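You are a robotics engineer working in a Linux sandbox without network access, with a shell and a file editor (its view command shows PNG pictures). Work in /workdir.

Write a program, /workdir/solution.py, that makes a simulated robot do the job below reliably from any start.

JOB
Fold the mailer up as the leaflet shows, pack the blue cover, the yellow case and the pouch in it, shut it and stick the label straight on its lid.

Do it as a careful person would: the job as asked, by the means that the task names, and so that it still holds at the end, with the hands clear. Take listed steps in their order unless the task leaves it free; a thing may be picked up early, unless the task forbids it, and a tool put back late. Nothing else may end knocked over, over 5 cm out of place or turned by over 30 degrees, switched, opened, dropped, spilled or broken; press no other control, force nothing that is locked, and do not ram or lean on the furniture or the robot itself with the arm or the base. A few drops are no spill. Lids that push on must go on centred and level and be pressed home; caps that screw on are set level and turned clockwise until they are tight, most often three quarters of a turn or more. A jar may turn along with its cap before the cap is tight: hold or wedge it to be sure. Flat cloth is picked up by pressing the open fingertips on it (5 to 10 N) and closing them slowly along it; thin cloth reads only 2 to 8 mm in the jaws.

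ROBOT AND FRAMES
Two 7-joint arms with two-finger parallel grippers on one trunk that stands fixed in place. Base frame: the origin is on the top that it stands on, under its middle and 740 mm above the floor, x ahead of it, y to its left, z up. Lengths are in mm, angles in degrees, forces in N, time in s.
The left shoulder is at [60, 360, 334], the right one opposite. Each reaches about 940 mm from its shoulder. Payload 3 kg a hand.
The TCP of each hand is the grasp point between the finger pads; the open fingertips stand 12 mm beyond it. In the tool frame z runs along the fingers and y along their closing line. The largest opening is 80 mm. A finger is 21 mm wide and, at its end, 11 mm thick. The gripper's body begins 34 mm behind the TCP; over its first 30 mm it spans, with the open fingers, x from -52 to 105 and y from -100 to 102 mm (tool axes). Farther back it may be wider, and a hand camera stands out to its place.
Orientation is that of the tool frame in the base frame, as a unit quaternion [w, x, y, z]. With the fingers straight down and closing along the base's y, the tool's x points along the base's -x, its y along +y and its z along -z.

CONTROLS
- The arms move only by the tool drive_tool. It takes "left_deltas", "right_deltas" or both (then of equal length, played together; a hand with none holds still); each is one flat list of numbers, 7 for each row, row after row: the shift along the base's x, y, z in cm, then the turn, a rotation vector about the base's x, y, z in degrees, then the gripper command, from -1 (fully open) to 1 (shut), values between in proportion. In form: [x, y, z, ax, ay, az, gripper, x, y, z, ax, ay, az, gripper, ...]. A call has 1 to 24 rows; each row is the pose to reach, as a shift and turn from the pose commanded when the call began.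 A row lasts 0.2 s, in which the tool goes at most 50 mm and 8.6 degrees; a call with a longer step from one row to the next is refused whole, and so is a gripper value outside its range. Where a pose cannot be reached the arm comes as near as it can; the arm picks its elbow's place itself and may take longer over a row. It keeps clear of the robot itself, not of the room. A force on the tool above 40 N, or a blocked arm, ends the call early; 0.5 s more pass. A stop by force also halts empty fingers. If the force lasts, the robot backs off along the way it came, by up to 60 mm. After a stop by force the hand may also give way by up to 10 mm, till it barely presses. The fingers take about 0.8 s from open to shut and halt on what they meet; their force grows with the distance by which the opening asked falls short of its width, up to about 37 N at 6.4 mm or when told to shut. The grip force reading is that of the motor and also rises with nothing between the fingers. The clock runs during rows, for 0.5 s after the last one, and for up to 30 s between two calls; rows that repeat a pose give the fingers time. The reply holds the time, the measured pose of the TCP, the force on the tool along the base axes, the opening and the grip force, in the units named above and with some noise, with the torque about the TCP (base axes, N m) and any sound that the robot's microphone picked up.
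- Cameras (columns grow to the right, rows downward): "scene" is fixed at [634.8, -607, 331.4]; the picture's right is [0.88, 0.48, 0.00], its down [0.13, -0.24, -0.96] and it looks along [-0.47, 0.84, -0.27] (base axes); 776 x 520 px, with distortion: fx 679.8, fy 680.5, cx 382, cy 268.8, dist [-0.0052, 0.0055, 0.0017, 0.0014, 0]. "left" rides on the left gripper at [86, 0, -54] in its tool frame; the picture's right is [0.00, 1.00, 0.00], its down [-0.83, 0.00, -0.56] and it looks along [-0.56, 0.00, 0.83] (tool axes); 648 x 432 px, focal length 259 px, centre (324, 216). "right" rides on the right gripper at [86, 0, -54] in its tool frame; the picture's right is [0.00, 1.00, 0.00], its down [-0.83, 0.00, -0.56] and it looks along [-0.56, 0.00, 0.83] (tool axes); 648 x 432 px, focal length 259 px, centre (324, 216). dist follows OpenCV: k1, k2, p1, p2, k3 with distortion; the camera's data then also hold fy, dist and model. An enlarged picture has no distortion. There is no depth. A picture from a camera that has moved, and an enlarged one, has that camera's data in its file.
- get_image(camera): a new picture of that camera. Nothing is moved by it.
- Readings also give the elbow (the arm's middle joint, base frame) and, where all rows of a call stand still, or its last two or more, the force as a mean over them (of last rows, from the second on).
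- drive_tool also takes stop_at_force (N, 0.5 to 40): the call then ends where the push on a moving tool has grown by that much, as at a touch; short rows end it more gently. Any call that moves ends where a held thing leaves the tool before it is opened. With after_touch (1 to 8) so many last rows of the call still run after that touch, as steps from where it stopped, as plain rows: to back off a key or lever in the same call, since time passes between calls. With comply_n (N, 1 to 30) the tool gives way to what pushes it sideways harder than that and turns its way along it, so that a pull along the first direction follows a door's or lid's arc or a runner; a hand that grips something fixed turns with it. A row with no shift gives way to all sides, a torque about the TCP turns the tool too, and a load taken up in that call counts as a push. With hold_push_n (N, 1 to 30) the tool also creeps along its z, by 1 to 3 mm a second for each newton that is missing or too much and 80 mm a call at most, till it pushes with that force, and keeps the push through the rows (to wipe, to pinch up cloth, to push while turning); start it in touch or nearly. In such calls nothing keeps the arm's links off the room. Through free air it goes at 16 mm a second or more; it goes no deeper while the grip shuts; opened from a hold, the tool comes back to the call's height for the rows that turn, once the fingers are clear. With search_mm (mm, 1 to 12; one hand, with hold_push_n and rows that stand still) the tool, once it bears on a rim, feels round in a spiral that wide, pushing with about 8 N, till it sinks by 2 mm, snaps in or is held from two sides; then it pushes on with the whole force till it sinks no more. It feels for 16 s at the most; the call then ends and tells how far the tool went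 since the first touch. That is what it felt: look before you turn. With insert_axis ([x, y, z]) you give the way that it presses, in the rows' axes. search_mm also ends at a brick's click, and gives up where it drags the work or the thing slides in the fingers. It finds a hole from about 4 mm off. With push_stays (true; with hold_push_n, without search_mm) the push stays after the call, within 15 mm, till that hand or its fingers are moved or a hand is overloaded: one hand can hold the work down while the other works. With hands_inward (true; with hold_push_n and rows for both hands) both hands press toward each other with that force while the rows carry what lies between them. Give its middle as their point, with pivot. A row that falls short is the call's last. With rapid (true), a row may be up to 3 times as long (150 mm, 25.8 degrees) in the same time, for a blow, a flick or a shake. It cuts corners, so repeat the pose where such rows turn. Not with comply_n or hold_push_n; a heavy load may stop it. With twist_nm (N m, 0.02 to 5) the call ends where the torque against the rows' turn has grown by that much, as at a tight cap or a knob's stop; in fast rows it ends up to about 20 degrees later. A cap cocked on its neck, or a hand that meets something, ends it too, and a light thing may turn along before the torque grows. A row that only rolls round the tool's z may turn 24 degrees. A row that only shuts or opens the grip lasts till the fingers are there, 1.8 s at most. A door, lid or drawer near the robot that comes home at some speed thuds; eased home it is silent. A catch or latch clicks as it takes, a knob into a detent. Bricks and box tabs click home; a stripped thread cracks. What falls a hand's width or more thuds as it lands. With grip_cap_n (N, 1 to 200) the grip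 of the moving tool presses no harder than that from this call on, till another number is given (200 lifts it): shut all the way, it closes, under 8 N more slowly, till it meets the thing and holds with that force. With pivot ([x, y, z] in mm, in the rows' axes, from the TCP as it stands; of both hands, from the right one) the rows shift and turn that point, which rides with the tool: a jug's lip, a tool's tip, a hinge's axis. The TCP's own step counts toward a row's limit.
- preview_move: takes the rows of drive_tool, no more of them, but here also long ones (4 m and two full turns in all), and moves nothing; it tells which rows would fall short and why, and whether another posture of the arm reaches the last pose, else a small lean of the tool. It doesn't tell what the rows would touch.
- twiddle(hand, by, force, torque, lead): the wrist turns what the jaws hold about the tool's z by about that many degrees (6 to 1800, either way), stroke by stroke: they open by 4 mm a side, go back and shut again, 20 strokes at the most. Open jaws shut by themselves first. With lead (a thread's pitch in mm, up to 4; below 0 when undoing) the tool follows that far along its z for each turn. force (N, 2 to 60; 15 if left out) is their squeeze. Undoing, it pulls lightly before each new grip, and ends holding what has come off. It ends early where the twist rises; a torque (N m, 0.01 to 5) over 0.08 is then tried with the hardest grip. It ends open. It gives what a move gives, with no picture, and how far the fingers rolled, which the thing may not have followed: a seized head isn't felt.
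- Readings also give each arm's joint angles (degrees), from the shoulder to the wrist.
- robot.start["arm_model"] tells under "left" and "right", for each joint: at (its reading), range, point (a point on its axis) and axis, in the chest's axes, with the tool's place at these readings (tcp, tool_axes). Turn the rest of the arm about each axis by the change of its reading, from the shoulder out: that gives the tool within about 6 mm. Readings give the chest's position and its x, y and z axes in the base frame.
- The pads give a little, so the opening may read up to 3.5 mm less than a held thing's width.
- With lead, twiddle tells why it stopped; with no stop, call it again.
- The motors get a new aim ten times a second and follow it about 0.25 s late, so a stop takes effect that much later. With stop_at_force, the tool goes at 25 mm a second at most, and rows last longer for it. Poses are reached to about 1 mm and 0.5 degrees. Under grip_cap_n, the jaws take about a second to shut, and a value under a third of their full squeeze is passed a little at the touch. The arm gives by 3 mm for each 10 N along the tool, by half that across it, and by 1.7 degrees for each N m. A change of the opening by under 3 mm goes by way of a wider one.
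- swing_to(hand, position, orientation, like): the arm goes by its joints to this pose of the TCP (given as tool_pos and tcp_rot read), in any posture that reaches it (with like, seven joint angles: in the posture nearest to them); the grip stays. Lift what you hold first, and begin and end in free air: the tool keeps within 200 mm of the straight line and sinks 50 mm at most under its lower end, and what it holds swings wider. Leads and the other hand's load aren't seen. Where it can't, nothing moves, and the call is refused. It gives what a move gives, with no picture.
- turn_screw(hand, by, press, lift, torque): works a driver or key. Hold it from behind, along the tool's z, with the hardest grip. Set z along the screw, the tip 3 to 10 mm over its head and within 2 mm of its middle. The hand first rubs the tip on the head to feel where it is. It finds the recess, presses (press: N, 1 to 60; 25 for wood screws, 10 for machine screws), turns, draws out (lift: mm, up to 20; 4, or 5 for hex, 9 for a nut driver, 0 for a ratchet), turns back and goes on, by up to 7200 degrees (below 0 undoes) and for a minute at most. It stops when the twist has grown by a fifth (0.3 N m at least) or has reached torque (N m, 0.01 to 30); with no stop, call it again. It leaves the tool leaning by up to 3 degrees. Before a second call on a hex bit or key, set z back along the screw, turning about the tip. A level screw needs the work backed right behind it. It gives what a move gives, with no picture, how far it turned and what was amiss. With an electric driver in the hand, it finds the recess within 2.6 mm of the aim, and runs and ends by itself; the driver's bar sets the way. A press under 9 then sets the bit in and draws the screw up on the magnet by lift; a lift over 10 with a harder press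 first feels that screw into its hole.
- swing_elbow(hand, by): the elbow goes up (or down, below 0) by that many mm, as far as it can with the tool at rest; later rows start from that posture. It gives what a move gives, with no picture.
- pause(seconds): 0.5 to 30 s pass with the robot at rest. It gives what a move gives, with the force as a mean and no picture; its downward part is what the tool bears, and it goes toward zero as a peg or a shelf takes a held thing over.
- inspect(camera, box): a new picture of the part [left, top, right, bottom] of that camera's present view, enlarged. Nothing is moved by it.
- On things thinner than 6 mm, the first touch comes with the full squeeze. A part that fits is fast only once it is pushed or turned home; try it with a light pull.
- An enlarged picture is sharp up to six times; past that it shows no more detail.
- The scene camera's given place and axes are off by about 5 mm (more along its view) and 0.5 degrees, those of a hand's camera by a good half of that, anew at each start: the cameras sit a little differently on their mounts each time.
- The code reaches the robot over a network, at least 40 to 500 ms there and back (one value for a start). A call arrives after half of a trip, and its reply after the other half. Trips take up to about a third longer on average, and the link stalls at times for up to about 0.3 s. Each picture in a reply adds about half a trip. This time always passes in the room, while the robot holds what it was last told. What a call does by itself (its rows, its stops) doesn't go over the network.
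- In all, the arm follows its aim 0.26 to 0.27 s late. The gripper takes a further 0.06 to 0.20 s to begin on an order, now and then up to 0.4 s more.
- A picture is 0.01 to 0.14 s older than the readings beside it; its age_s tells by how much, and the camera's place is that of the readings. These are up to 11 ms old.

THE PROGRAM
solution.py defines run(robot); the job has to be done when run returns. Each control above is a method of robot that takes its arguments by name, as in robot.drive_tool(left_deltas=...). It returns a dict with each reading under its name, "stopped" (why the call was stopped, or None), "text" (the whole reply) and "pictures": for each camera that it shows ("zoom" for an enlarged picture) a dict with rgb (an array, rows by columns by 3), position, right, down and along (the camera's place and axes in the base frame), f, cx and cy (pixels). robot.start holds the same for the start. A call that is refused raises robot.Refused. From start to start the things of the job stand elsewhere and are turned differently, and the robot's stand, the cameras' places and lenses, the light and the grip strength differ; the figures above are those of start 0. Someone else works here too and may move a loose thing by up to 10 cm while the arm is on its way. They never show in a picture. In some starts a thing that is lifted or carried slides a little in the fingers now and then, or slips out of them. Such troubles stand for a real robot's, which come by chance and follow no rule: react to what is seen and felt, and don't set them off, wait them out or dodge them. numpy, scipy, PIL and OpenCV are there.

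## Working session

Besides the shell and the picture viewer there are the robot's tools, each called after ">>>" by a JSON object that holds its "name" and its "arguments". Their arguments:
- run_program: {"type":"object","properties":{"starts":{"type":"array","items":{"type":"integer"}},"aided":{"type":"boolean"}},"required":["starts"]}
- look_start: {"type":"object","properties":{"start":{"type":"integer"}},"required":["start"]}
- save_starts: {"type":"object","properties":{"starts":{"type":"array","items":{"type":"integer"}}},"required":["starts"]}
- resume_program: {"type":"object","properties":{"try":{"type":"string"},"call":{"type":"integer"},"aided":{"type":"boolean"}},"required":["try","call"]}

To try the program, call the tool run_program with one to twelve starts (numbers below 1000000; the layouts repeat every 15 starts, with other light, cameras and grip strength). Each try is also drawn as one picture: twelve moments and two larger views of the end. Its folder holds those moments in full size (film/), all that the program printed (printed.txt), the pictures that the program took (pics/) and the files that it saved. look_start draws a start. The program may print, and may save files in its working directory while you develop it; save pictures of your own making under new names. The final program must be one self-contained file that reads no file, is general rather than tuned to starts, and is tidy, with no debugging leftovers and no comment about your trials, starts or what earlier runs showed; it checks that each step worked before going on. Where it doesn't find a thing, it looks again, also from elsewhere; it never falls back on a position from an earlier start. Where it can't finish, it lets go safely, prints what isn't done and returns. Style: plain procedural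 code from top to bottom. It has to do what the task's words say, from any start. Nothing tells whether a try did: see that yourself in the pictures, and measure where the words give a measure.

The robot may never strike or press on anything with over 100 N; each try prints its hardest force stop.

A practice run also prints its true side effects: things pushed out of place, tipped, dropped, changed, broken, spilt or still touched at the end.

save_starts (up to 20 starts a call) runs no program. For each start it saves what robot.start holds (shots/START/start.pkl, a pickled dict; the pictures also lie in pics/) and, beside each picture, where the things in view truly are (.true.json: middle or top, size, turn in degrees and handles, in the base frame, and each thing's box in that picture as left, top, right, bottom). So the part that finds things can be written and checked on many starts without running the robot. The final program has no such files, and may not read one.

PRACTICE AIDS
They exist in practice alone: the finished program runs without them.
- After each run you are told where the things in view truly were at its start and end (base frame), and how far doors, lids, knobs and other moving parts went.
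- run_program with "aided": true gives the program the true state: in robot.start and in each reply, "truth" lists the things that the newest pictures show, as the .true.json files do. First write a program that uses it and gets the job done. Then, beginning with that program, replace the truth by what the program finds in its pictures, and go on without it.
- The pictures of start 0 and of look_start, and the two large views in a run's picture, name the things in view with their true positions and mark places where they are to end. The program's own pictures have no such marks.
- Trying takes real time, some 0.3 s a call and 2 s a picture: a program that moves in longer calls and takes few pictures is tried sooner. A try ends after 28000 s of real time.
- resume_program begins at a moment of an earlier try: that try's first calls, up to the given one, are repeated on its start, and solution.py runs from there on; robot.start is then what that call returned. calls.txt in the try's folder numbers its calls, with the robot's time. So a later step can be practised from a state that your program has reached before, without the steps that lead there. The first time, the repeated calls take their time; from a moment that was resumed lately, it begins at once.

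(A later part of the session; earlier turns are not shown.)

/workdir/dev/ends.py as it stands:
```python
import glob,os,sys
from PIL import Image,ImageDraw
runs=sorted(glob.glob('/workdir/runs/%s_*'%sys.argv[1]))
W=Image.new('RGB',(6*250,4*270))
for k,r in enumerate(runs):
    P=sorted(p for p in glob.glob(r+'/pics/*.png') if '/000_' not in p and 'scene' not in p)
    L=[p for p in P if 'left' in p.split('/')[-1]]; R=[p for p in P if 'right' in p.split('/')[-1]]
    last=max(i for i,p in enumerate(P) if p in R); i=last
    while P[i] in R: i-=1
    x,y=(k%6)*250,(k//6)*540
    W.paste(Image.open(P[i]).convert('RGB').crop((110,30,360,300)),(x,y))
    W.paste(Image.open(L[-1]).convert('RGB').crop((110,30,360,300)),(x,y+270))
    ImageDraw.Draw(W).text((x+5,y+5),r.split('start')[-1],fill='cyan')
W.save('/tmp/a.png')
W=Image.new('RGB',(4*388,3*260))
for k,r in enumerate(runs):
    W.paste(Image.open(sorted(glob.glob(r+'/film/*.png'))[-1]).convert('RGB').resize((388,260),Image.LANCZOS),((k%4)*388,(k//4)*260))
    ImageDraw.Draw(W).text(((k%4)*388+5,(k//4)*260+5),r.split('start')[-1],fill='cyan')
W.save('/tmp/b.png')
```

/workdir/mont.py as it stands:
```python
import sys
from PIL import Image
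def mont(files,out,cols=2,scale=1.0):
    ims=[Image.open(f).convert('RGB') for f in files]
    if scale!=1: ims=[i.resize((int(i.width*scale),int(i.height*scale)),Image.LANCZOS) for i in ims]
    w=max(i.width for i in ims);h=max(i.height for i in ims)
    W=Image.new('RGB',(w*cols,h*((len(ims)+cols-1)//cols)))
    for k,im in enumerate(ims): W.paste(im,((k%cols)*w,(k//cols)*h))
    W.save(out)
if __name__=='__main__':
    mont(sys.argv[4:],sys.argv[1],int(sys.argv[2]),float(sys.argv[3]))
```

View /tmp/a.png

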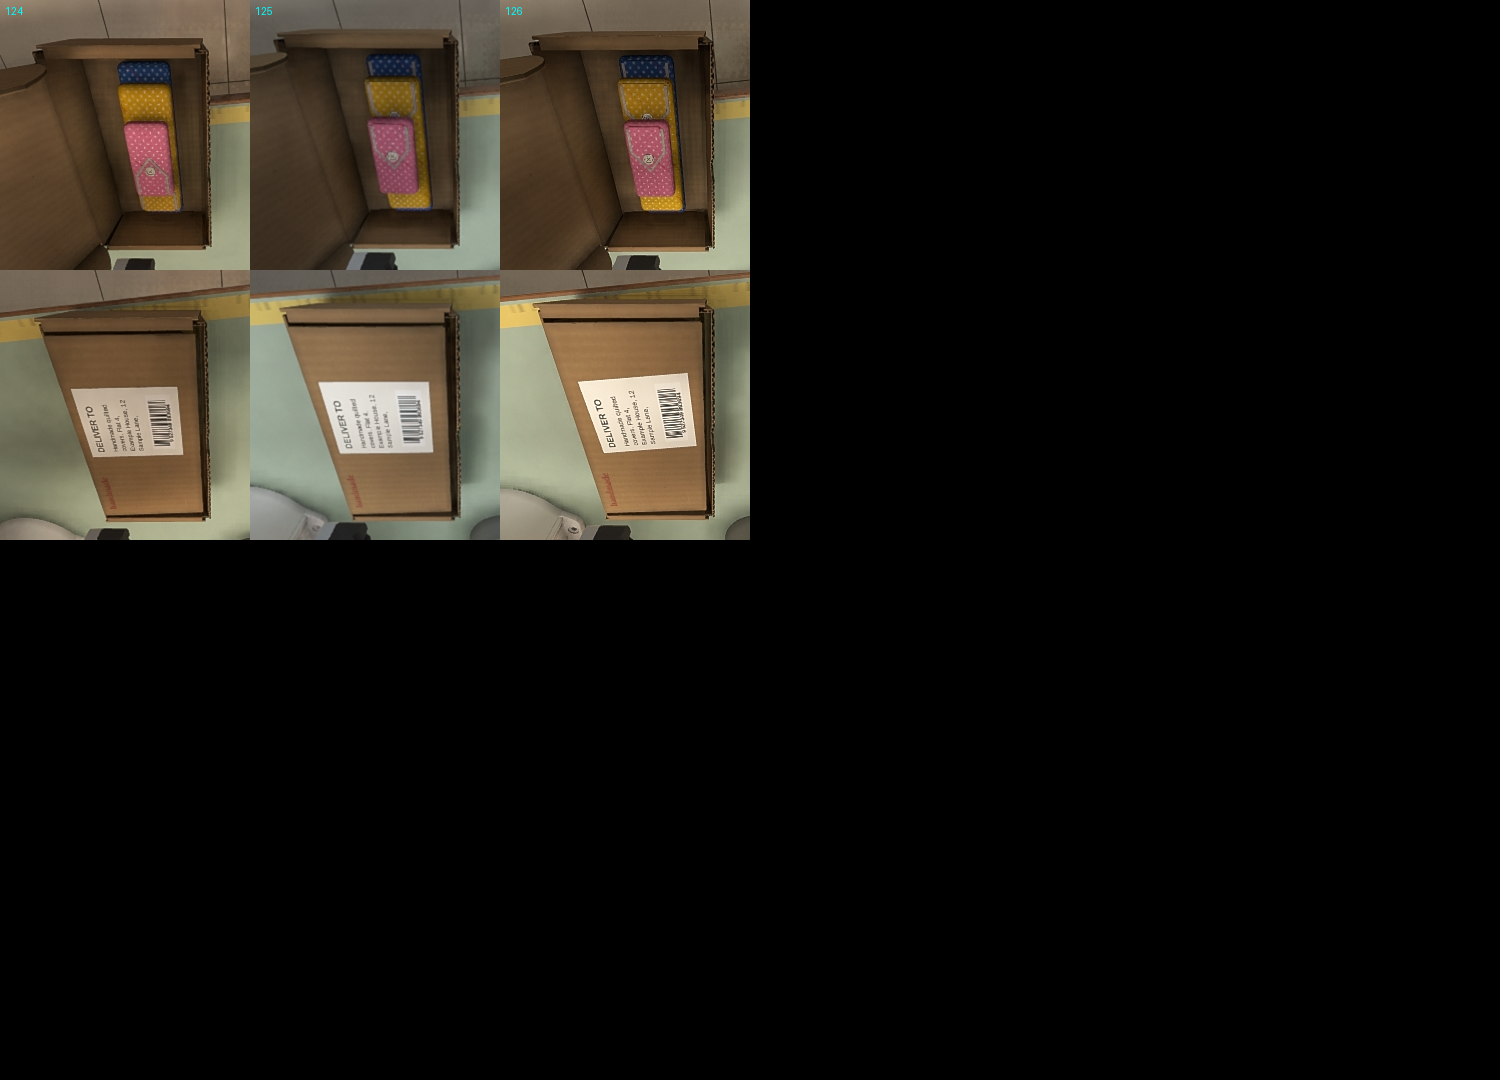

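View /tmp/b.png

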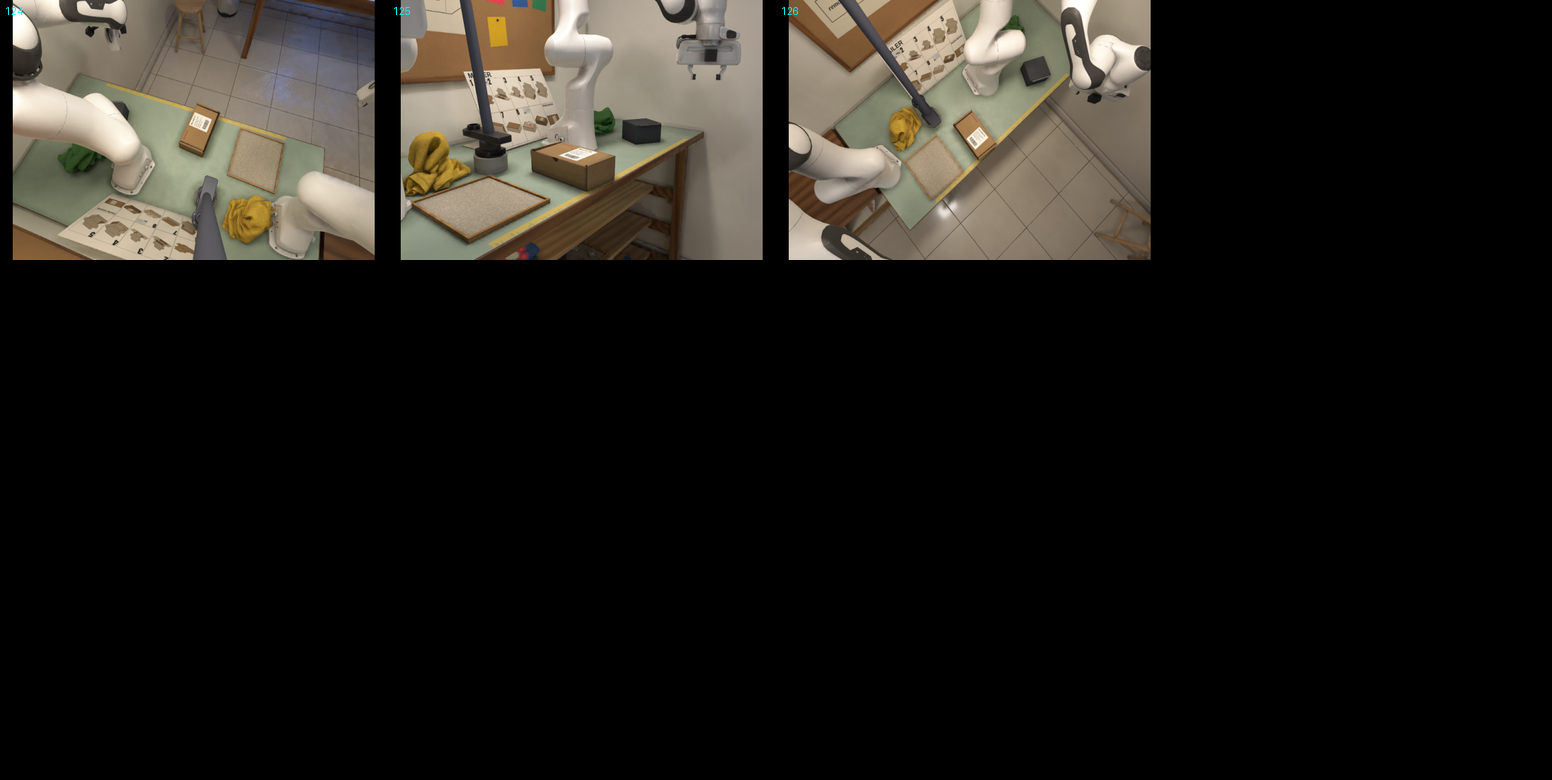

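```bash
cd /workdir; cat runs/073_start125/printed.txt; grep -n -i -E "get_image|stop" runs/073_start125/calls.txt | sed -n '28,62p' | cut -c1-160; ls runs/073_start125/pics/*.png | xargs -n1 basename | tr '\n' ' '
```

```text
Could not pack the pouch: the pouch is not between the fingers.
The mailer is folded, packed, shut and labelled.
200:200 491.2 s get_image
203:203 497.3 s get_image
211:211 511.3 s get_image
213:213 513.9 s get_image
218:218 524.4 s get_image
219:219 525.6 s get_image
221:221 529.2 s get_image
222:222 530.3 s get_image
224:224 535.0 s get_image
227:227 540.8 s get_image
235:235 554.6 s get_image
237:237 557.1 s get_image
242:242 567.1 s get_image
243:243 567.9 s get_image
245:245 571.4 s get_image
246:246 572.6 s get_image
248:248 576.2 s get_image
251:251 580.2 s get_image
258:258 592.9 s get_image
259:259 593.7 s get_image
261:261 597.5 s get_image
264:264 602.0 s get_image
272:272 614.4 s get_image
274:274 617.0 s get_image
279:279 626.5 s get_image
280:280 627.6 s get_image
285:285 642.9 s get_image
297:297 678.3 s get_image
299:299 680.7 s get_image
313:313 715.1 s get_image
318:318 727.4 s get_image
320:320 730.9 s get_image
326:326 743.0 s get_image
329:329 750.0 s get_image
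338:338 770.5 s get_image
000_left.png 000_right.png 000_scene.png 003_left.png 006_left.png 012_right.png 015_right.png 017_right.png 020_right.png 027_right.png 033_right.png 043_right.png 064_right.png 069_right.png 083_left.png 091_right.png 108_right.png 134_right.png 139_right.png 150_left.png 167_left.png 186_left.png 191_left.png 201_left.png 207_left.png 215_right.png 224_right.png 233_left.png 235_left.png 236_left.png 238_left.png 241_left.png 250_left.png 252_left.png 257_left.png 258_left.png 261_left.png 262_left.png 264_left.png 267_left.png 275_left.png 277_left.png 283_left.png 284_left.png 286_left.png 287_left.png 289_left.png 292_left.png 300_left.png 301_left.png 303_left.png 306_left.png 314_left.png 316_left.png 322_left.png 323_left.png 328_right.png 341_right.png 343_right.png 358_right.png 363_left.png 365_left.png 372_left.png 375_left.png 384_left.png 385_left.png 412_left.png 418_left.png 419_left.png 
```

```bash
cd /workdir && sed -n '243,272p' runs/073_start125/calls.txt | cut -c1-200; P=runs/073_start125/pics; python3 mont.py /tmp/m.png 3 0.75 $P/287_left.png $P/289_left.png $P/292_left.png $P/300_left.png $P/303_left.png $P/306_left.png
```

```text
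243 567.9 s get_image
244 571.2 s drive_tool
245 571.4 s get_image
246 572.6 s get_image
247 576.1 s drive_tool
248 576.2 s get_image
249 577.8 s preview_move
250 580.0 s drive_tool
251 580.2 s get_image
252 581.8 s preview_move
253 583.2 s drive_tool
254 585.0 s drive_tool
255 587.1 s drive_tool
256 589.7 s drive_tool
257 592.8 s drive_tool
258 592.9 s get_image
259 593.7 s get_image
260 597.4 s drive_tool
261 597.5 s get_image
262 599.7 s preview_move
263 601.9 s drive_tool
264 602.0 s get_image
265 603.9 s preview_move
266 605.4 s drive_tool
267 607.2 s drive_tool
268 609.2 s drive_tool
269 610.3 s drive_tool
270 611.4 s drive_tool
271 614.2 s drive_tool
272 614.4 s get_image
```

View /tmp/m.png

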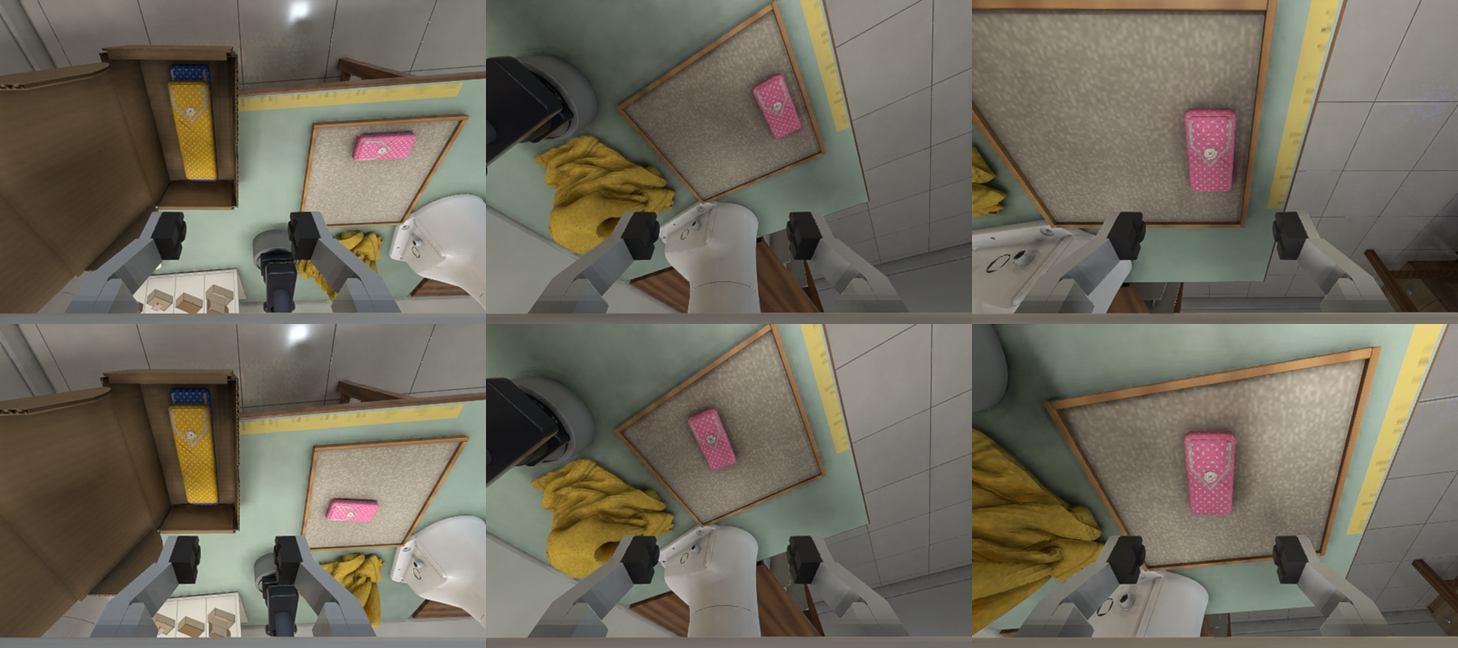

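>>> {"name": "run_program", "arguments": {"starts": [127,128,129,130,131,132,133,134]}}

```text
start 127: the program ran to its end; ended at 783 s after 362 calls; force stops 0; side effects: none; picture: runs/074_start127/film.png
truly, at the start (base frame, mm): mailer middle [210.0, 211.0, 2.0], turned 92.0 degrees; blue cover middle [175.0, -166.0, 14.0], turned 78.0 degrees; mailer inside top [206.0, 211.0, 3.0], turned 92.0 degrees; yellow case middle [250.0, -182.0, 14.0], turned 78.0 degrees; pouch middle [322.0, -197.0, 14.0], turned 78.0 degrees; label middle [248.0, 551.0, 75.0], turned 97.0 degrees; mailer right front ear middle [295.0, 345.0, 2.0], turned to -0.0 degrees (shut 90.0, open 0.0); label feeder middle [210.0, 546.0, 38.0], turned 97.0 degrees; mailer right wall top middle [205.0, 386.0, 2.0], turned to 0.0 degrees (shut 90.0, open 0.0); mailer right inner wall middle [204.0, 420.0, 2.0], turned to 0.0 degrees (shut 90.0, open 0.0); mailer right outer wall middle [206.0, 351.0, 2.0], turned to -0.0 degrees (shut 90.0, open 0.0); mailer front wall middle [301.0, 214.0, 2.0], turned to 0.0 degrees (shut 90.0, open 0.0); mailer right back ear middle [117.0, 340.0, 2.0], turned to 0.0 degrees (shut 90.0, open 0.0)
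truly, at the end (base frame, mm): mailer middle [279.0, 115.0, 2.0], turned -5.0 degrees; label middle [299.0, 119.0, 64.0], turned -5.0 degrees; label feeder middle [210.0, 546.0, 38.0], turned 97.0 degrees
truly, parts that move: mailer right front ear turns from 90 (shut) to 0 (open) degrees: -0 at the start, -0 to 143.5 on the way, 89.9 at the end; mailer right wall top turns from 90 (shut) to 0 (open) degrees: 0 at the start, 0 to 89.3 on the way, 82.6 at the end; mailer right inner wall turns from 90 (shut) to 0 (open) degrees: 0 at the start, 0 to 108.9 on the way, 96.7 at the end; mailer right outer wall turns from 90 (shut) to 0 (open) degrees: -0 at the start, -0.4 to 90.4 on the way, 89.6 at the end; mailer front wall turns from 90 (shut) to 0 (open) degrees: 0 at the start, -0.1 to 90 on the way, 83.5 at the end; mailer right back ear turns from 90 (shut) to 0 (open) degrees: 0 at the start, -11.2 to 130.7 on the way, 89.5 at the end; mailer back wall turns from 90 (shut) to 0 (open) degrees: -0 at the start, -0 to 140.3 on the way, 91.2 at the end; mailer left front ear turns from 90 (shut) to 0 (open) degrees: -0 at the start, -0.1 to 148.9 on the way, 89.8 at the end
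The mailer is folded, packed, shut and labelled.

start 128: the program ran to its end; ended at 905 s after 352 calls; force stops 0; side effects: none; picture: runs/074_start128/film.png
truly, at the start (base frame, mm): mailer middle [242.0, 245.0, 2.0], turned 103.0 degrees; blue cover middle [115.0, -142.0, 14.0], turned 95.0 degrees; mailer inside top [238.0, 244.0, 3.0], turned 103.0 degrees; yellow case middle [192.0, -134.0, 14.0], turned 95.0 degrees; label middle [148.0, 624.0, 75.0], turned 63.0 degrees; mailer right front ear middle [300.0, 392.0, 2.0], turned to -0.0 degrees (shut 90.0, open 0.0); mailer right inner wall middle [196.0, 449.0, 2.0], turned to 0.0 degrees (shut 90.0, open 0.0); mailer right wall top middle [204.0, 415.0, 2.0], turned to 0.0 degrees (shut 90.0, open 0.0); mailer right outer wall middle [211.0, 381.0, 2.0], turned to -0.0 degrees (shut 90.0, open 0.0); mailer front wall middle [330.0, 264.0, 2.0], turned to -0.0 degrees (shut 90.0, open 0.0); label feeder middle [115.0, 641.0, 38.0], turned 63.0 degrees; mailer left front ear middle [358.0, 136.0, 2.0], turned to -0.0 degrees (shut 90.0, open 0.0); mailer left inner wall middle [288.0, 41.0, 2.0], turned to 0.0 degrees (shut 90.0, open 0.0); mailer right back ear middle [126.0, 353.0, 2.0], turned to 0.0 degrees (shut 90.0, open 0.0); mailer left wall top middle [281.0, 74.0, 2.0], turned to 0.0 degrees (shut 90.0, open 0.0); mailer left outer wall middle [273.0, 108.0, 2.0], turned to -0.0 degrees (shut 90.0, open 0.0)
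truly, at the end (base frame, mm): mailer middle [228.0, 112.0, 2.0], turned -4.0 degrees; label middle [249.0, 111.0, 64.0], turned -4.0 degrees; label feeder middle [115.0, 641.0, 38.0], turned 63.0 degrees
truly, parts that move: mailer right front ear turns from 90 (shut) to 0 (open) degrees: -0 at the start, -0 to 147.3 on the way, 89.9 at the end; mailer right inner wall turns from 90 (shut) to 0 (open) degrees: 0 at the start, 0 to 109 on the way, 97.8 at the end; mailer right wall top turns from 90 (shut) to 0 (open) degrees: 0 at the start, 0 to 87.4 on the way, 81.5 at the end; mailer right outer wall turns from 90 (shut) to 0 (open) degrees: -0 at the start, -0 to 90.4 on the way, 89.6 at the end; mailer front wall turns from 90 (shut) to 0 (open) degrees: -0 at the start, -0.2 to 90.4 on the way, 83.4 at the end; mailer left front ear turns from 90 (shut) to 0 (open) degrees: -0 at the start, -0 to 152.9 on the way, 89.9 at the end; mailer left inner wall turns from 90 (shut) to 0 (open) degrees: 0 at the start, 0 to 123.7 on the way, 97.6 at the end; mailer right back ear turns from 90 (shut) to 0 (open) degrees: 0 at the start, -11.4 to 137.3 on the way, 89.5 at the end
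The mailer is folded, packed, shut and labelled.

start 129: the program ran to its end; ended at 800 s after 357 calls; force stops 0; side effects: none; picture: runs/074_start129/film.png
truly, at the start (base frame, mm): mailer middle [244.0, 243.0, 2.0], turned 92.0 degrees; blue cover middle [112.0, -153.0, 14.0], turned 89.0 degrees; mailer inside top [240.0, 242.0, 3.0], turned 92.0 degrees; yellow case middle [189.0, -154.0, 14.0], turned 89.0 degrees; pouch middle [262.0, -155.0, 14.0], turned 89.0 degrees; label middle [241.0, 575.0, 75.0], turned 90.0 degrees; mailer left front ear middle [338.0, 115.0, 2.0], turned to -0.0 degrees (shut 90.0, open 0.0); label feeder middle [203.0, 575.0, 38.0], turned 90.0 degrees; mailer left inner wall middle [252.0, 34.0, 2.0], turned to 0.0 degrees (shut 90.0, open 0.0); mailer left wall top middle [251.0, 68.0, 2.0], turned to 0.0 degrees (shut 90.0, open 0.0); mailer left outer wall middle [249.0, 103.0, 2.0], turned to -0.0 degrees (shut 90.0, open 0.0); mailer front wall middle [334.0, 246.0, 2.0], turned to -0.0 degrees (shut 90.0, open 0.0); mailer right inner wall middle [235.0, 451.0, 2.0], turned to 0.0 degrees (shut 90.0, open 0.0); mailer right front ear middle [327.0, 377.0, 2.0], turned to -0.0 degrees (shut 90.0, open 0.0); mailer right wall top middle [236.0, 417.0, 2.0], turned to 0.0 degrees (shut 90.0, open 0.0); mailer right outer wall middle [238.0, 382.0, 2.0], turned to -0.0 degrees (shut 90.0, open 0.0)
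truly, at the end (base frame, mm): mailer middle [228.0, 117.0, 2.0], turned -4.0 degrees; label middle [252.0, 115.0, 64.0], turned -4.0 degrees; label feeder middle [203.0, 575.0, 38.0], turned 90.0 degrees
truly, parts that move: mailer left front ear turns from 90 (shut) to 0 (open) degrees: -0 at the start, -0 to 148.7 on the way, 89.7 at the end; mailer left inner wall turns from 90 (shut) to 0 (open) degrees: 0 at the start, 0 to 122.7 on the way, 97.3 at the end; mailer left wall top turns from 90 (shut) to 0 (open) degrees: 0 at the start, 0 to 82.7 on the way, 81.9 at the end; mailer left outer wall turns from 90 (shut) to 0 (open) degrees: -0 at the start, -0.4 to 90.5 on the way, 89.6 at the end; mailer front wall turns from 90 (shut) to 0 (open) degrees: -0 at the start, -0.1 to 90.4 on the way, 83.6 at the end; mailer right inner wall turns from 90 (shut) to 0 (open) degrees: 0 at the start, 0 to 109.3 on the way, 94.8 at the end; mailer right front ear turns from 90 (shut) to 0 (open) degrees: -0 at the start, -0 to 147.1 on the way, 89.9 at the end; mailer right wall top turns from 90 (shut) to 0 (open) degrees: 0 at the start, 0 to 88.5 on the way, 84.5 at the end
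The mailer is folded, packed, shut and labelled.

start 130: the program ran to its end; ended at 772 s after 357 calls; force stops 0; side effects: none; picture: runs/074_start130/film.png
truly, at the start (base frame, mm): mailer middle [229.0, 233.0, 2.0], turned 96.0 degrees; blue cover middle [265.0, -143.0, 14.0], turned -88.0 degrees; mailer inside top [225.0, 233.0, 3.0], turned 96.0 degrees; yellow case middle [188.0, -146.0, 14.0], turned -88.0 degrees; pouch middle [115.0, -149.0, 14.0], turned -88.0 degrees; label middle [162.0, 624.0, 75.0], turned 98.0 degrees; mailer right front ear middle [305.0, 373.0, 2.0], turned to -0.0 degrees (shut 90.0, open 0.0); mailer right inner wall middle [208.0, 441.0, 2.0], turned to 0.0 degrees (shut 90.0, open 0.0); mailer right wall top middle [211.0, 407.0, 2.0], turned to 0.0 degrees (shut 90.0, open 0.0); label feeder middle [125.0, 619.0, 38.0], turned 98.0 degrees; mailer right outer wall middle [215.0, 372.0, 2.0], turned to -0.0 degrees (shut 90.0, open 0.0); mailer left front ear middle [332.0, 112.0, 2.0], turned to -0.0 degrees (shut 90.0, open 0.0); mailer front wall middle [319.0, 242.0, 2.0], turned to 0.0 degrees (shut 90.0, open 0.0); mailer left inner wall middle [251.0, 25.0, 2.0], turned to 0.0 degrees (shut 90.0, open 0.0); mailer left wall top middle [247.0, 59.0, 2.0], turned to 0.0 degrees (shut 90.0, open 0.0); mailer right back ear middle [127.0, 354.0, 2.0], turned to 0.0 degrees (shut 90.0, open 0.0)
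truly, at the end (base frame, mm): mailer middle [226.0, 114.0, 2.0], turned -4.0 degrees; label middle [248.0, 111.0, 64.0], turned -4.0 degrees; label feeder middle [125.0, 619.0, 38.0], turned 98.0 degrees
truly, parts that move: mailer right front ear turns from 90 (shut) to 0 (open) degrees: -0 at the start, -0 to 147.1 on the way, 89.8 at the end; mailer right inner wall turns from 90 (shut) to 0 (open) degrees: 0 at the start, 0 to 109.1 on the way, 93.2 at the end; mailer right wall top turns from 90 (shut) to 0 (open) degrees: 0 at the start, 0 to 88.9 on the way, 86.2 at the end; mailer right outer wall turns from 90 (shut) to 0 (open) degrees: -0 at the start, -0 to 90.5 on the way, 89.6 at the end; mailer left front ear turns from 90 (shut) to 0 (open) degrees: -0 at the start, -0 to 148.3 on the way, 89.5 at the end; mailer front wall turns from 90 (shut) to 0 (open) degrees: 0 at the start, -0.1 to 91.2 on the way, 83.8 at the end; mailer left inner wall turns from 90 (shut) to 0 (open) degrees: 0 at the start, 0 to 123 on the way, 98.7 at the end; mailer left wall top turns from 90 (shut) to 0 (open) degrees: 0 at the start, 0 to 82.2 on the way, 80.5 at the end
The mailer is folded, packed, shut and labelled.

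start 131: the program ran to its end; ended at 769 s after 347 calls; force stops 0; side effects: none; picture: runs/074_start131/film.png
truly, at the start (base frame, mm): mailer middle [254.0, 264.0, 2.0], turned 91.0 degrees; blue cover middle [135.0, -120.0, 14.0], turned 88.0 degrees; mailer inside top [250.0, 263.0, 3.0], turned 91.0 degrees; yellow case middle [212.0, -122.0, 14.0], turned 88.0 degrees; pouch middle [285.0, -124.0, 14.0], turned 88.0 degrees; label middle [233.0, 601.0, 75.0], turned 101.0 degrees; mailer right front ear middle [341.0, 397.0, 2.0], turned to -0.0 degrees (shut 90.0, open 0.0); mailer right inner wall middle [250.0, 473.0, 2.0], turned to 0.0 degrees (shut 90.0, open 0.0); label feeder middle [196.0, 594.0, 38.0], turned 101.0 degrees; mailer right wall top middle [251.0, 438.0, 2.0], turned to 0.0 degrees (shut 90.0, open 0.0); mailer right outer wall middle [251.0, 403.0, 2.0], turned to -0.0 degrees (shut 90.0, open 0.0); mailer left front ear middle [346.0, 134.0, 2.0], turned to -0.0 degrees (shut 90.0, open 0.0); mailer front wall middle [345.0, 265.0, 2.0], turned to -0.0 degrees (shut 90.0, open 0.0); mailer right back ear middle [162.0, 393.0, 2.0], turned to 0.0 degrees (shut 90.0, open 0.0); mailer left wall top middle [258.0, 89.0, 2.0], turned to 0.0 degrees (shut 90.0, open 0.0); mailer left inner wall middle [259.0, 54.0, 2.0], turned to 0.0 degrees (shut 90.0, open 0.0)
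truly, at the end (base frame, mm): mailer middle [228.0, 117.0, 2.0], turned -7.0 degrees; label middle [252.0, 114.0, 64.0], turned -6.0 degrees; label feeder middle [196.0, 594.0, 38.0], turned 101.0 degrees
truly, parts that move: mailer right front ear turns from 90 (shut) to 0 (open) degrees: -0 at the start, -0 to 148 on the way, 89.9 at the end; mailer right inner wall turns from 90 (shut) to 0 (open) degrees: 0 at the start, 0 to 108.9 on the way, 93.4 at the end; mailer right wall top turns from 90 (shut) to 0 (open) degrees: 0 at the start, 0 to 89.3 on the way, 85.9 at the end; mailer right outer wall turns from 90 (shut) to 0 (open) degrees: -0 at the start, -0.1 to 90.4 on the way, 89.6 at the end; mailer left front ear turns from 90 (shut) to 0 (open) degrees: -0 at the start, -0 to 149.2 on the way, 89.5 at the end; mailer front wall turns from 90 (shut) to 0 (open) degrees: -0 at the start, -0.1 to 90.3 on the way, 83.7 at the end; mailer right back ear turns from 90 (shut) to 0 (open) degrees: 0 at the start, -10.2 to 134 on the way, 89.5 at the end; mailer left wall top turns from 90 (shut) to 0 (open) degrees: 0 at the start, 0 to 82.4 on the way, 81.1 at the end
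The mailer is folded, packed, shut and labelled.

start 132: the program ran to its end; ended at 898 s after 377 calls; force stops 1, the hardest at 40 N; side effects: none; picture: runs/074_start132/film.png
truly, at the start (base frame, mm): mailer middle [209.0, 259.0, 2.0], turned 81.0 degrees; blue cover middle [170.0, -76.0, 14.0], turned -1.0 degrees; mailer inside top [205.0, 259.0, 3.0], turned 81.0 degrees; yellow case middle [168.0, -153.0, 14.0], turned -1.0 degrees; pouch middle [167.0, -226.0, 14.0], turned -1.0 degrees; label middle [222.0, 616.0, 75.0], turned 68.0 degrees; mailer right inner wall middle [243.0, 465.0, 2.0], turned to 0.0 degrees (shut 90.0, open 0.0); mailer right front ear middle [318.0, 374.0, 2.0], turned to -0.0 degrees (shut 90.0, open 0.0); mailer right wall top middle [237.0, 431.0, 2.0], turned to 0.0 degrees (shut 90.0, open 0.0); label feeder middle [186.0, 631.0, 38.0], turned 68.0 degrees; mailer right outer wall middle [232.0, 397.0, 2.0], turned to -0.0 degrees (shut 90.0, open 0.0); mailer right back ear middle [142.0, 402.0, 2.0], turned to 0.0 degrees (shut 90.0, open 0.0); mailer front wall middle [298.0, 244.0, 2.0], turned to 0.0 degrees (shut 90.0, open 0.0)
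truly, at the end (base frame, mm): mailer middle [228.0, 114.0, 2.0], turned -6.0 degrees; label middle [250.0, 114.0, 64.0], turned -6.0 degrees; label feeder middle [186.0, 631.0, 38.0], turned 68.0 degrees
truly, parts that move: mailer right inner wall turns from 90 (shut) to 0 (open) degrees: 0 at the start, 0 to 109.6 on the way, 95 at the end; mailer right front ear turns from 90 (shut) to 0 (open) degrees: -0 at the start, -0 to 147.2 on the way, 89.9 at the end; mailer right wall top turns from 90 (shut) to 0 (open) degrees: 0 at the start, 0 to 89.8 on the way, 84.3 at the end; mailer right outer wall turns from 90 (shut) to 0 (open) degrees: -0 at the start, -0 to 90.5 on the way, 89.6 at the end; mailer right back ear turns from 90 (shut) to 0 (open) degrees: 0 at the start, -10.1 to 138.4 on the way, 89.5 at the end; mailer front wall turns from 90 (shut) to 0 (open) degrees: 0 at the start, -0.2 to 89.8 on the way, 83.6 at the end; mailer back wall turns from 90 (shut) to 0 (open) degrees: -0 at the start, -0 to 139.7 on the way, 90.9 at the end; mailer left front ear turns from 90 (shut) to 0 (open) degrees: -0 at the start, -0.1 to 147.4 on the way, 89.7 at the end
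The mailer is folded, packed, shut and labelled.

start 133: the program ran to its end; ended at 759 s after 356 calls; force stops 0; side effects: none; picture: runs/074_start133/film.png
truly, at the start (base frame, mm): mailer middle [256.0, 202.0, 2.0], turned 99.0 degrees; blue cover middle [108.0, -155.0, 14.0], turned 82.0 degrees; mailer inside top [252.0, 202.0, 3.0], turned 99.0 degrees; yellow case middle [184.0, -166.0, 14.0], turned 82.0 degrees; pouch middle [256.0, -176.0, 14.0], turned 82.0 degrees; label middle [243.0, 623.0, 75.0], turned 67.0 degrees; mailer left front ear middle [366.0, 87.0, 2.0], turned to -0.0 degrees (shut 90.0, open 0.0); mailer right front ear middle [323.0, 346.0, 2.0], turned to -0.0 degrees (shut 90.0, open 0.0); mailer right inner wall middle [222.0, 409.0, 2.0], turned to 0.0 degrees (shut 90.0, open 0.0); mailer right wall top middle [228.0, 375.0, 2.0], turned to 0.0 degrees (shut 90.0, open 0.0); mailer right outer wall middle [234.0, 341.0, 2.0], turned to -0.0 degrees (shut 90.0, open 0.0); mailer left inner wall middle [290.0, -4.0, 2.0], turned to 0.0 degrees (shut 90.0, open 0.0); mailer left wall top middle [285.0, 30.0, 2.0], turned to 0.0 degrees (shut 90.0, open 0.0); mailer left outer wall middle [279.0, 64.0, 2.0], turned to -0.0 degrees (shut 90.0, open 0.0); label feeder middle [208.0, 637.0, 38.0], turned 67.0 degrees; mailer front wall middle [345.0, 217.0, 2.0], turned to -0.0 degrees (shut 90.0, open 0.0)
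truly, at the end (base frame, mm): mailer middle [227.0, 120.0, 2.0], turned -5.0 degrees; label middle [251.0, 118.0, 64.0], turned -5.0 degrees; label feeder middle [208.0, 637.0, 38.0], turned 67.0 degrees
truly, parts that move: mailer left front ear turns from 90 (shut) to 0 (open) degrees: -0 at the start, -0 to 145.9 on the way, 89.7 at the end; mailer right front ear turns from 90 (shut) to 0 (open) degrees: -0 at the start, -0 to 144.4 on the way, 89.9 at the end; mailer right inner wall turns from 90 (shut) to 0 (open) degrees: 0 at the start, 0 to 109.5 on the way, 96 at the end; mailer right wall top turns from 90 (shut) to 0 (open) degrees: 0 at the start, 0 to 89.4 on the way, 83.3 at the end; mailer right outer wall turns from 90 (shut) to 0 (open) degrees: -0 at the start, -0 to 90.4 on the way, 89.6 at the end; mailer left inner wall turns from 90 (shut) to 0 (open) degrees: 0 at the start, 0 to 120.2 on the way, 97.9 at the end; mailer left wall top turns from 90 (shut) to 0 (open) degrees: 0 at the start, 0 to 82.6 on the way, 81.3 at the end; mailer left outer wall turns from 90 (shut) to 0 (open) degrees: -0 at the start, -0.2 to 90.4 on the way, 89.6 at the end
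The mailer is folded, packed, shut and labelled.

start 134: the program ran to its end; ended at 765 s after 364 calls; force stops 0; side effects: none; picture: runs/074_start134/film.png
truly, at the start (base frame, mm): mailer middle [244.0, 265.0, 2.0], turned 83.0 degrees; blue cover middle [178.0, -57.0, 14.0], turned -1.0 degrees; mailer inside top [240.0, 265.0, 3.0], turned 83.0 degrees; yellow case middle [176.0, -134.0, 14.0], turned -1.0 degrees; pouch middle [175.0, -207.0, 14.0], turned -1.0 degrees; label middle [182.0, 613.0, 75.0], turned 68.0 degrees; mailer right front ear middle [348.0, 384.0, 2.0], turned to -0.0 degrees (shut 90.0, open 0.0); mailer right inner wall middle [269.0, 472.0, 2.0], turned to 0.0 degrees (shut 90.0, open 0.0); mailer right wall top middle [265.0, 438.0, 2.0], turned to 0.0 degrees (shut 90.0, open 0.0); mailer right outer wall middle [261.0, 404.0, 2.0], turned to -0.0 degrees (shut 90.0, open 0.0); mailer front wall middle [334.0, 254.0, 2.0], turned to -0.0 degrees (shut 90.0, open 0.0); mailer right back ear middle [171.0, 406.0, 2.0], turned to 0.0 degrees (shut 90.0, open 0.0); label feeder middle [147.0, 627.0, 38.0], turned 68.0 degrees; mailer back wall middle [154.0, 276.0, 2.0], turned to -0.0 degrees (shut 90.0, open 0.0); mailer left front ear middle [317.0, 124.0, 2.0], turned to -0.0 degrees (shut 90.0, open 0.0); mailer right lid wing middle [80.0, 406.0, 2.0], turned to 0.0 degrees (shut 90.0, open 0.0)
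truly, at the end (base frame, mm): mailer middle [230.0, 114.0, 2.0], turned -4.0 degrees; label middle [251.0, 118.0, 64.0], turned -5.0 degrees; label feeder middle [147.0, 627.0, 38.0], turned 68.0 degrees
truly, parts that move: mailer right front ear turns from 90 (shut) to 0 (open) degrees: -0 at the start, -0 to 144.3 on the way, 89.9 at the end; mailer right inner wall turns from 90 (shut) to 0 (open) degrees: 0 at the start, 0 to 110.3 on the way, 94.8 at the end; mailer right wall top turns from 90 (shut) to 0 (open) degrees: 0 at the start, 0 to 89.2 on the way, 84.5 at the end; mailer right outer wall turns from 90 (shut) to 0 (open) degrees: -0 at the start, -0.5 to 90.4 on the way, 89.6 at the end; mailer front wall turns from 90 (shut) to 0 (open) degrees: -0 at the start, -0.8 to 90 on the way, 83.6 at the end; mailer right back ear turns from 90 (shut) to 0 (open) degrees: 0 at the start, -11.4 to 131.5 on the way, 89.5 at the end; mailer back wall turns from 90 (shut) to 0 (open) degrees: -0 at the start, -0.2 to 140.3 on the way, 91.2 at the end; mailer left front ear turns from 90 (shut) to 0 (open) degrees: -0 at the start, -0 to 147.8 on the way, 89.7 at the end
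The mailer is folded, packed, shut and labelled.
```

```bash
cd /workdir && python3 dev/ends.py 074 && python3 dev/lab.py '07[34]_*' 2>&1 | tail -15; cmp main.py solution.py && cmp solution.py runs/074_start134/solution.py && echo same; grep -n -i -E "open\(|import|start ?[0-9]|try [0-9]|truth|debug" solution.py
```

```text
124 | 350 353.6 116.4 -4.6 | 367 354.4 116.8 -4.6 | 377 355.7 109.4 -4.9 lab 21.4 4.6 | 405 357.1 107.5 -5.3 | 410 281.6 115.2 -5.0 lab 21.3 5.4
125 | 358 303.8 119.4 -4.4 | 375 305.3 120.6 -4.1 | 384 306.3 115.3 -3.9 lab 21.6 3.9 | 412 306.6 113.5 -4.0 | 418 227.0 117.3 -3.9 lab 21.4 5.2
126 | 343 304.9 117.3 -5.3 | 359 304.7 117.9 -5.2 | 369 304.1 110.9 -4.8 lab 22.9 -3.0 | 397 305.1 109.4 -4.9 | 402 228.6 115.5 -4.5 lab 22.9 -1.9
127 | 348 350.0 122.3 -4.4 | 365 351.2 120.9 -4.3 | 374 351.2 109.3 -5.2 lab 20.1 4.6 | 402 352.0 107.5 -5.4 | 407 280.1 114.5 -5.4 lab 20.0 6.7
128 | 339 306.0 114.3 -5.0 | 356 306.2 112.0 -5.0 | 365 304.3 107.5 -4.6 lab 21.1 2.2 | 393 304.4 104.8 -4.9 | 399 228.3 109.9 -4.4 lab 21.2 1.7
129 | 341 304.7 118.9 -4.7 | 358 304.1 117.4 -4.8 | 368 304.2 112.8 -4.4 lab 22.8 0.1 | 396 304.1 111.3 -4.5 | 401 228.1 115.9 -4.1 lab 23.8 1.0
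130 | 341 302.4 112.7 -4.6 | 358 303.1 112.0 -4.7 | 368 302.9 112.0 -3.5 lab 22.0 -1.0 | 396 303.1 110.8 -3.4 | 401 226.4 115.6 -3.7 lab 22.2 -0.8
131 | 331 299.6 115.9 -4.9 | 348 300.2 114.0 -4.9 | 358 300.7 109.0 -6.5 lab 23.9 -0.6 | 386 300.3 107.5 -6.5 | 391 228.3 115.9 -6.6 lab 24.1 0.1
132 | 364 306.3 117.7 -5.1 | 381 306.7 117.5 -5.2 | 390 306.3 106.8 -6.1 lab 21.9 1.5 | 418 305.8 105.4 -6.2 | 424 227.7 113.4 -5.9 lab 21.7 3.0
133 | 340 302.2 114.4 -4.3 | 357 301.2 114.7 -4.7 | 367 301.6 115.4 -4.5 lab 23.6 0.8 | 395 302.6 115.0 -4.6 | 400 226.3 120.4 -4.6 lab 23.4 0.5
134 | 348 303.2 122.2 -4.7 | 365 303.8 122.8 -4.6 | 375 305.1 112.8 -4.2 lab 21.4 6.5 | 403 306.2 109.9 -4.5 | 408 230.4 113.4 -4.7 lab 21.2 7.6
same
8:from itertools import product
10:import cv2
11:import numpy as np
12:from numpy.lib.stride_tricks import sliding_window_view
13:from scipy.ndimage import map_coordinates
14:from scipy.spatial.transform import Rotation
```

View /tmp/a.png

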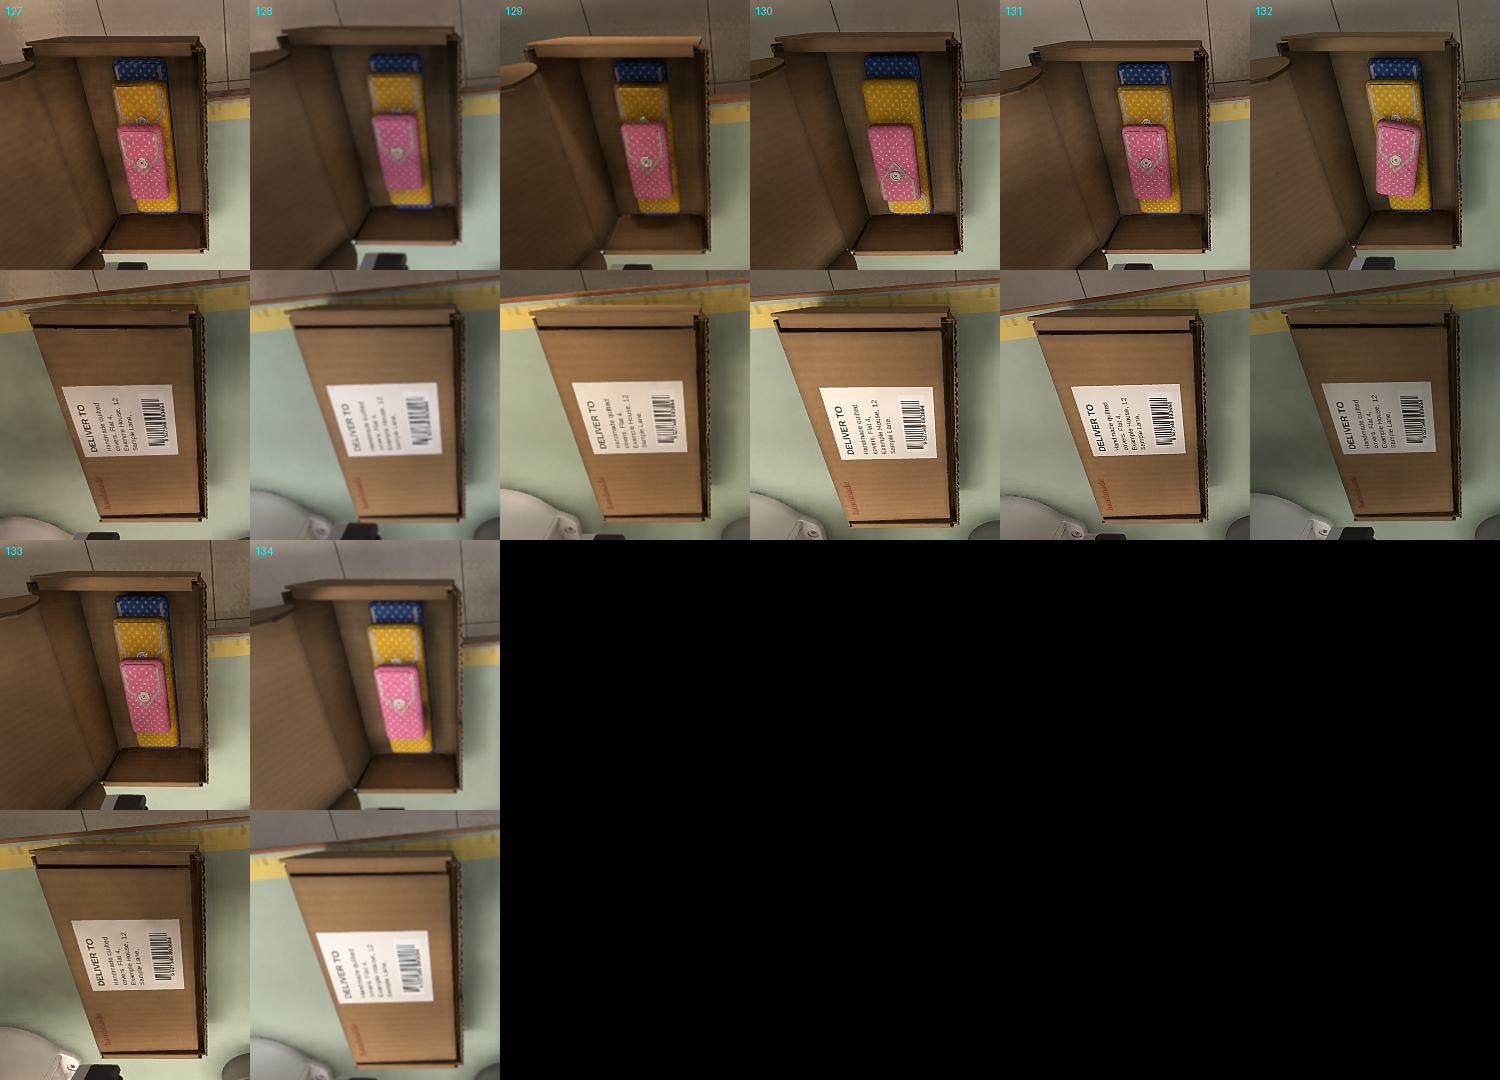

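View /tmp/b.png

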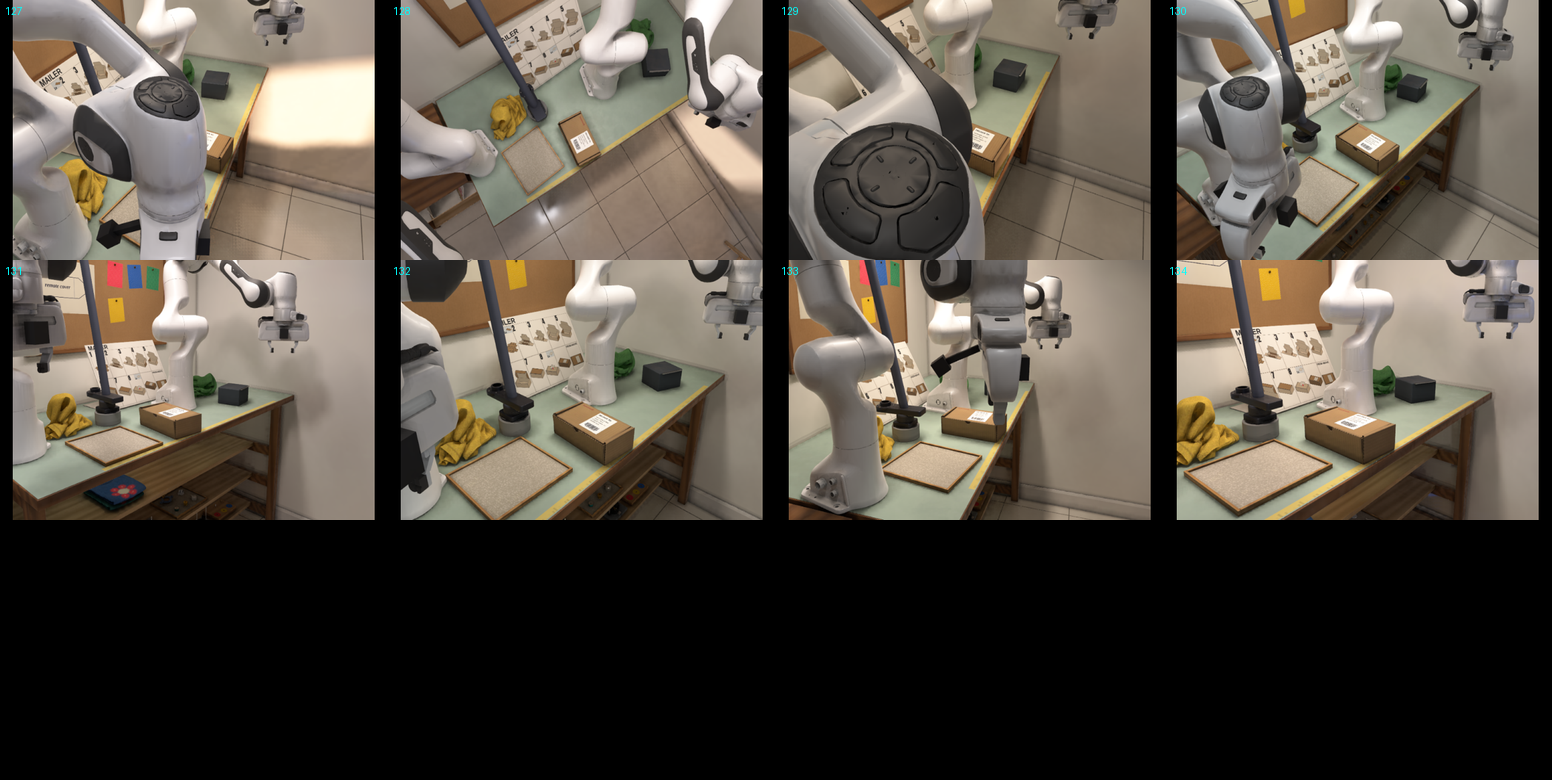

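```bash
cd /workdir && cat runs/074_start132/printed.txt; grep -v -E "(drive_tool|get_image|preview_move|swing_to|pause)$" runs/074_start132/calls.txt | head; for s in 131 132; do echo $s; awk '$4=="get_image"{printf "%s ", $1}' runs/074_start$s/calls.txt; echo; done; grep -c "Could not" runs/07[34]_*/printed.txt
```

```text
The mailer is folded, packed, shut and labelled.
131
3 5 10 12 14 16 21 28 43 47 58 65 79 100 104 111 125 142 146 154 160 166 174 182 184 185 187 190 198 200 205 206 208 209 211 214 222 224 229 230 232 233 235 238 246 248 253 254 259 271 273 287 292 294 300 303 312 313 339 344 345 
132
3 5 10 12 14 16 22 27 34 49 53 64 72 86 107 111 118 132 156 162 171 177 184 192 200 202 203 205 208 216 218 223 224 226 227 229 232 240 242 247 248 250 251 253 262 276 278 283 284 289 301 303 317 322 324 330 333 342 343 369 374 375 
runs/073_start124/printed.txt:0
runs/073_start125/printed.txt:1
runs/073_start126/printed.txt:0
runs/074_start127/printed.txt:0
runs/074_start128/printed.txt:0
runs/074_start129/printed.txt:0
runs/074_start130/printed.txt:0
runs/074_start131/printed.txt:0
runs/074_start132/printed.txt:0
runs/074_start133/printed.txt:0
runs/074_start134/printed.txt:0
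```

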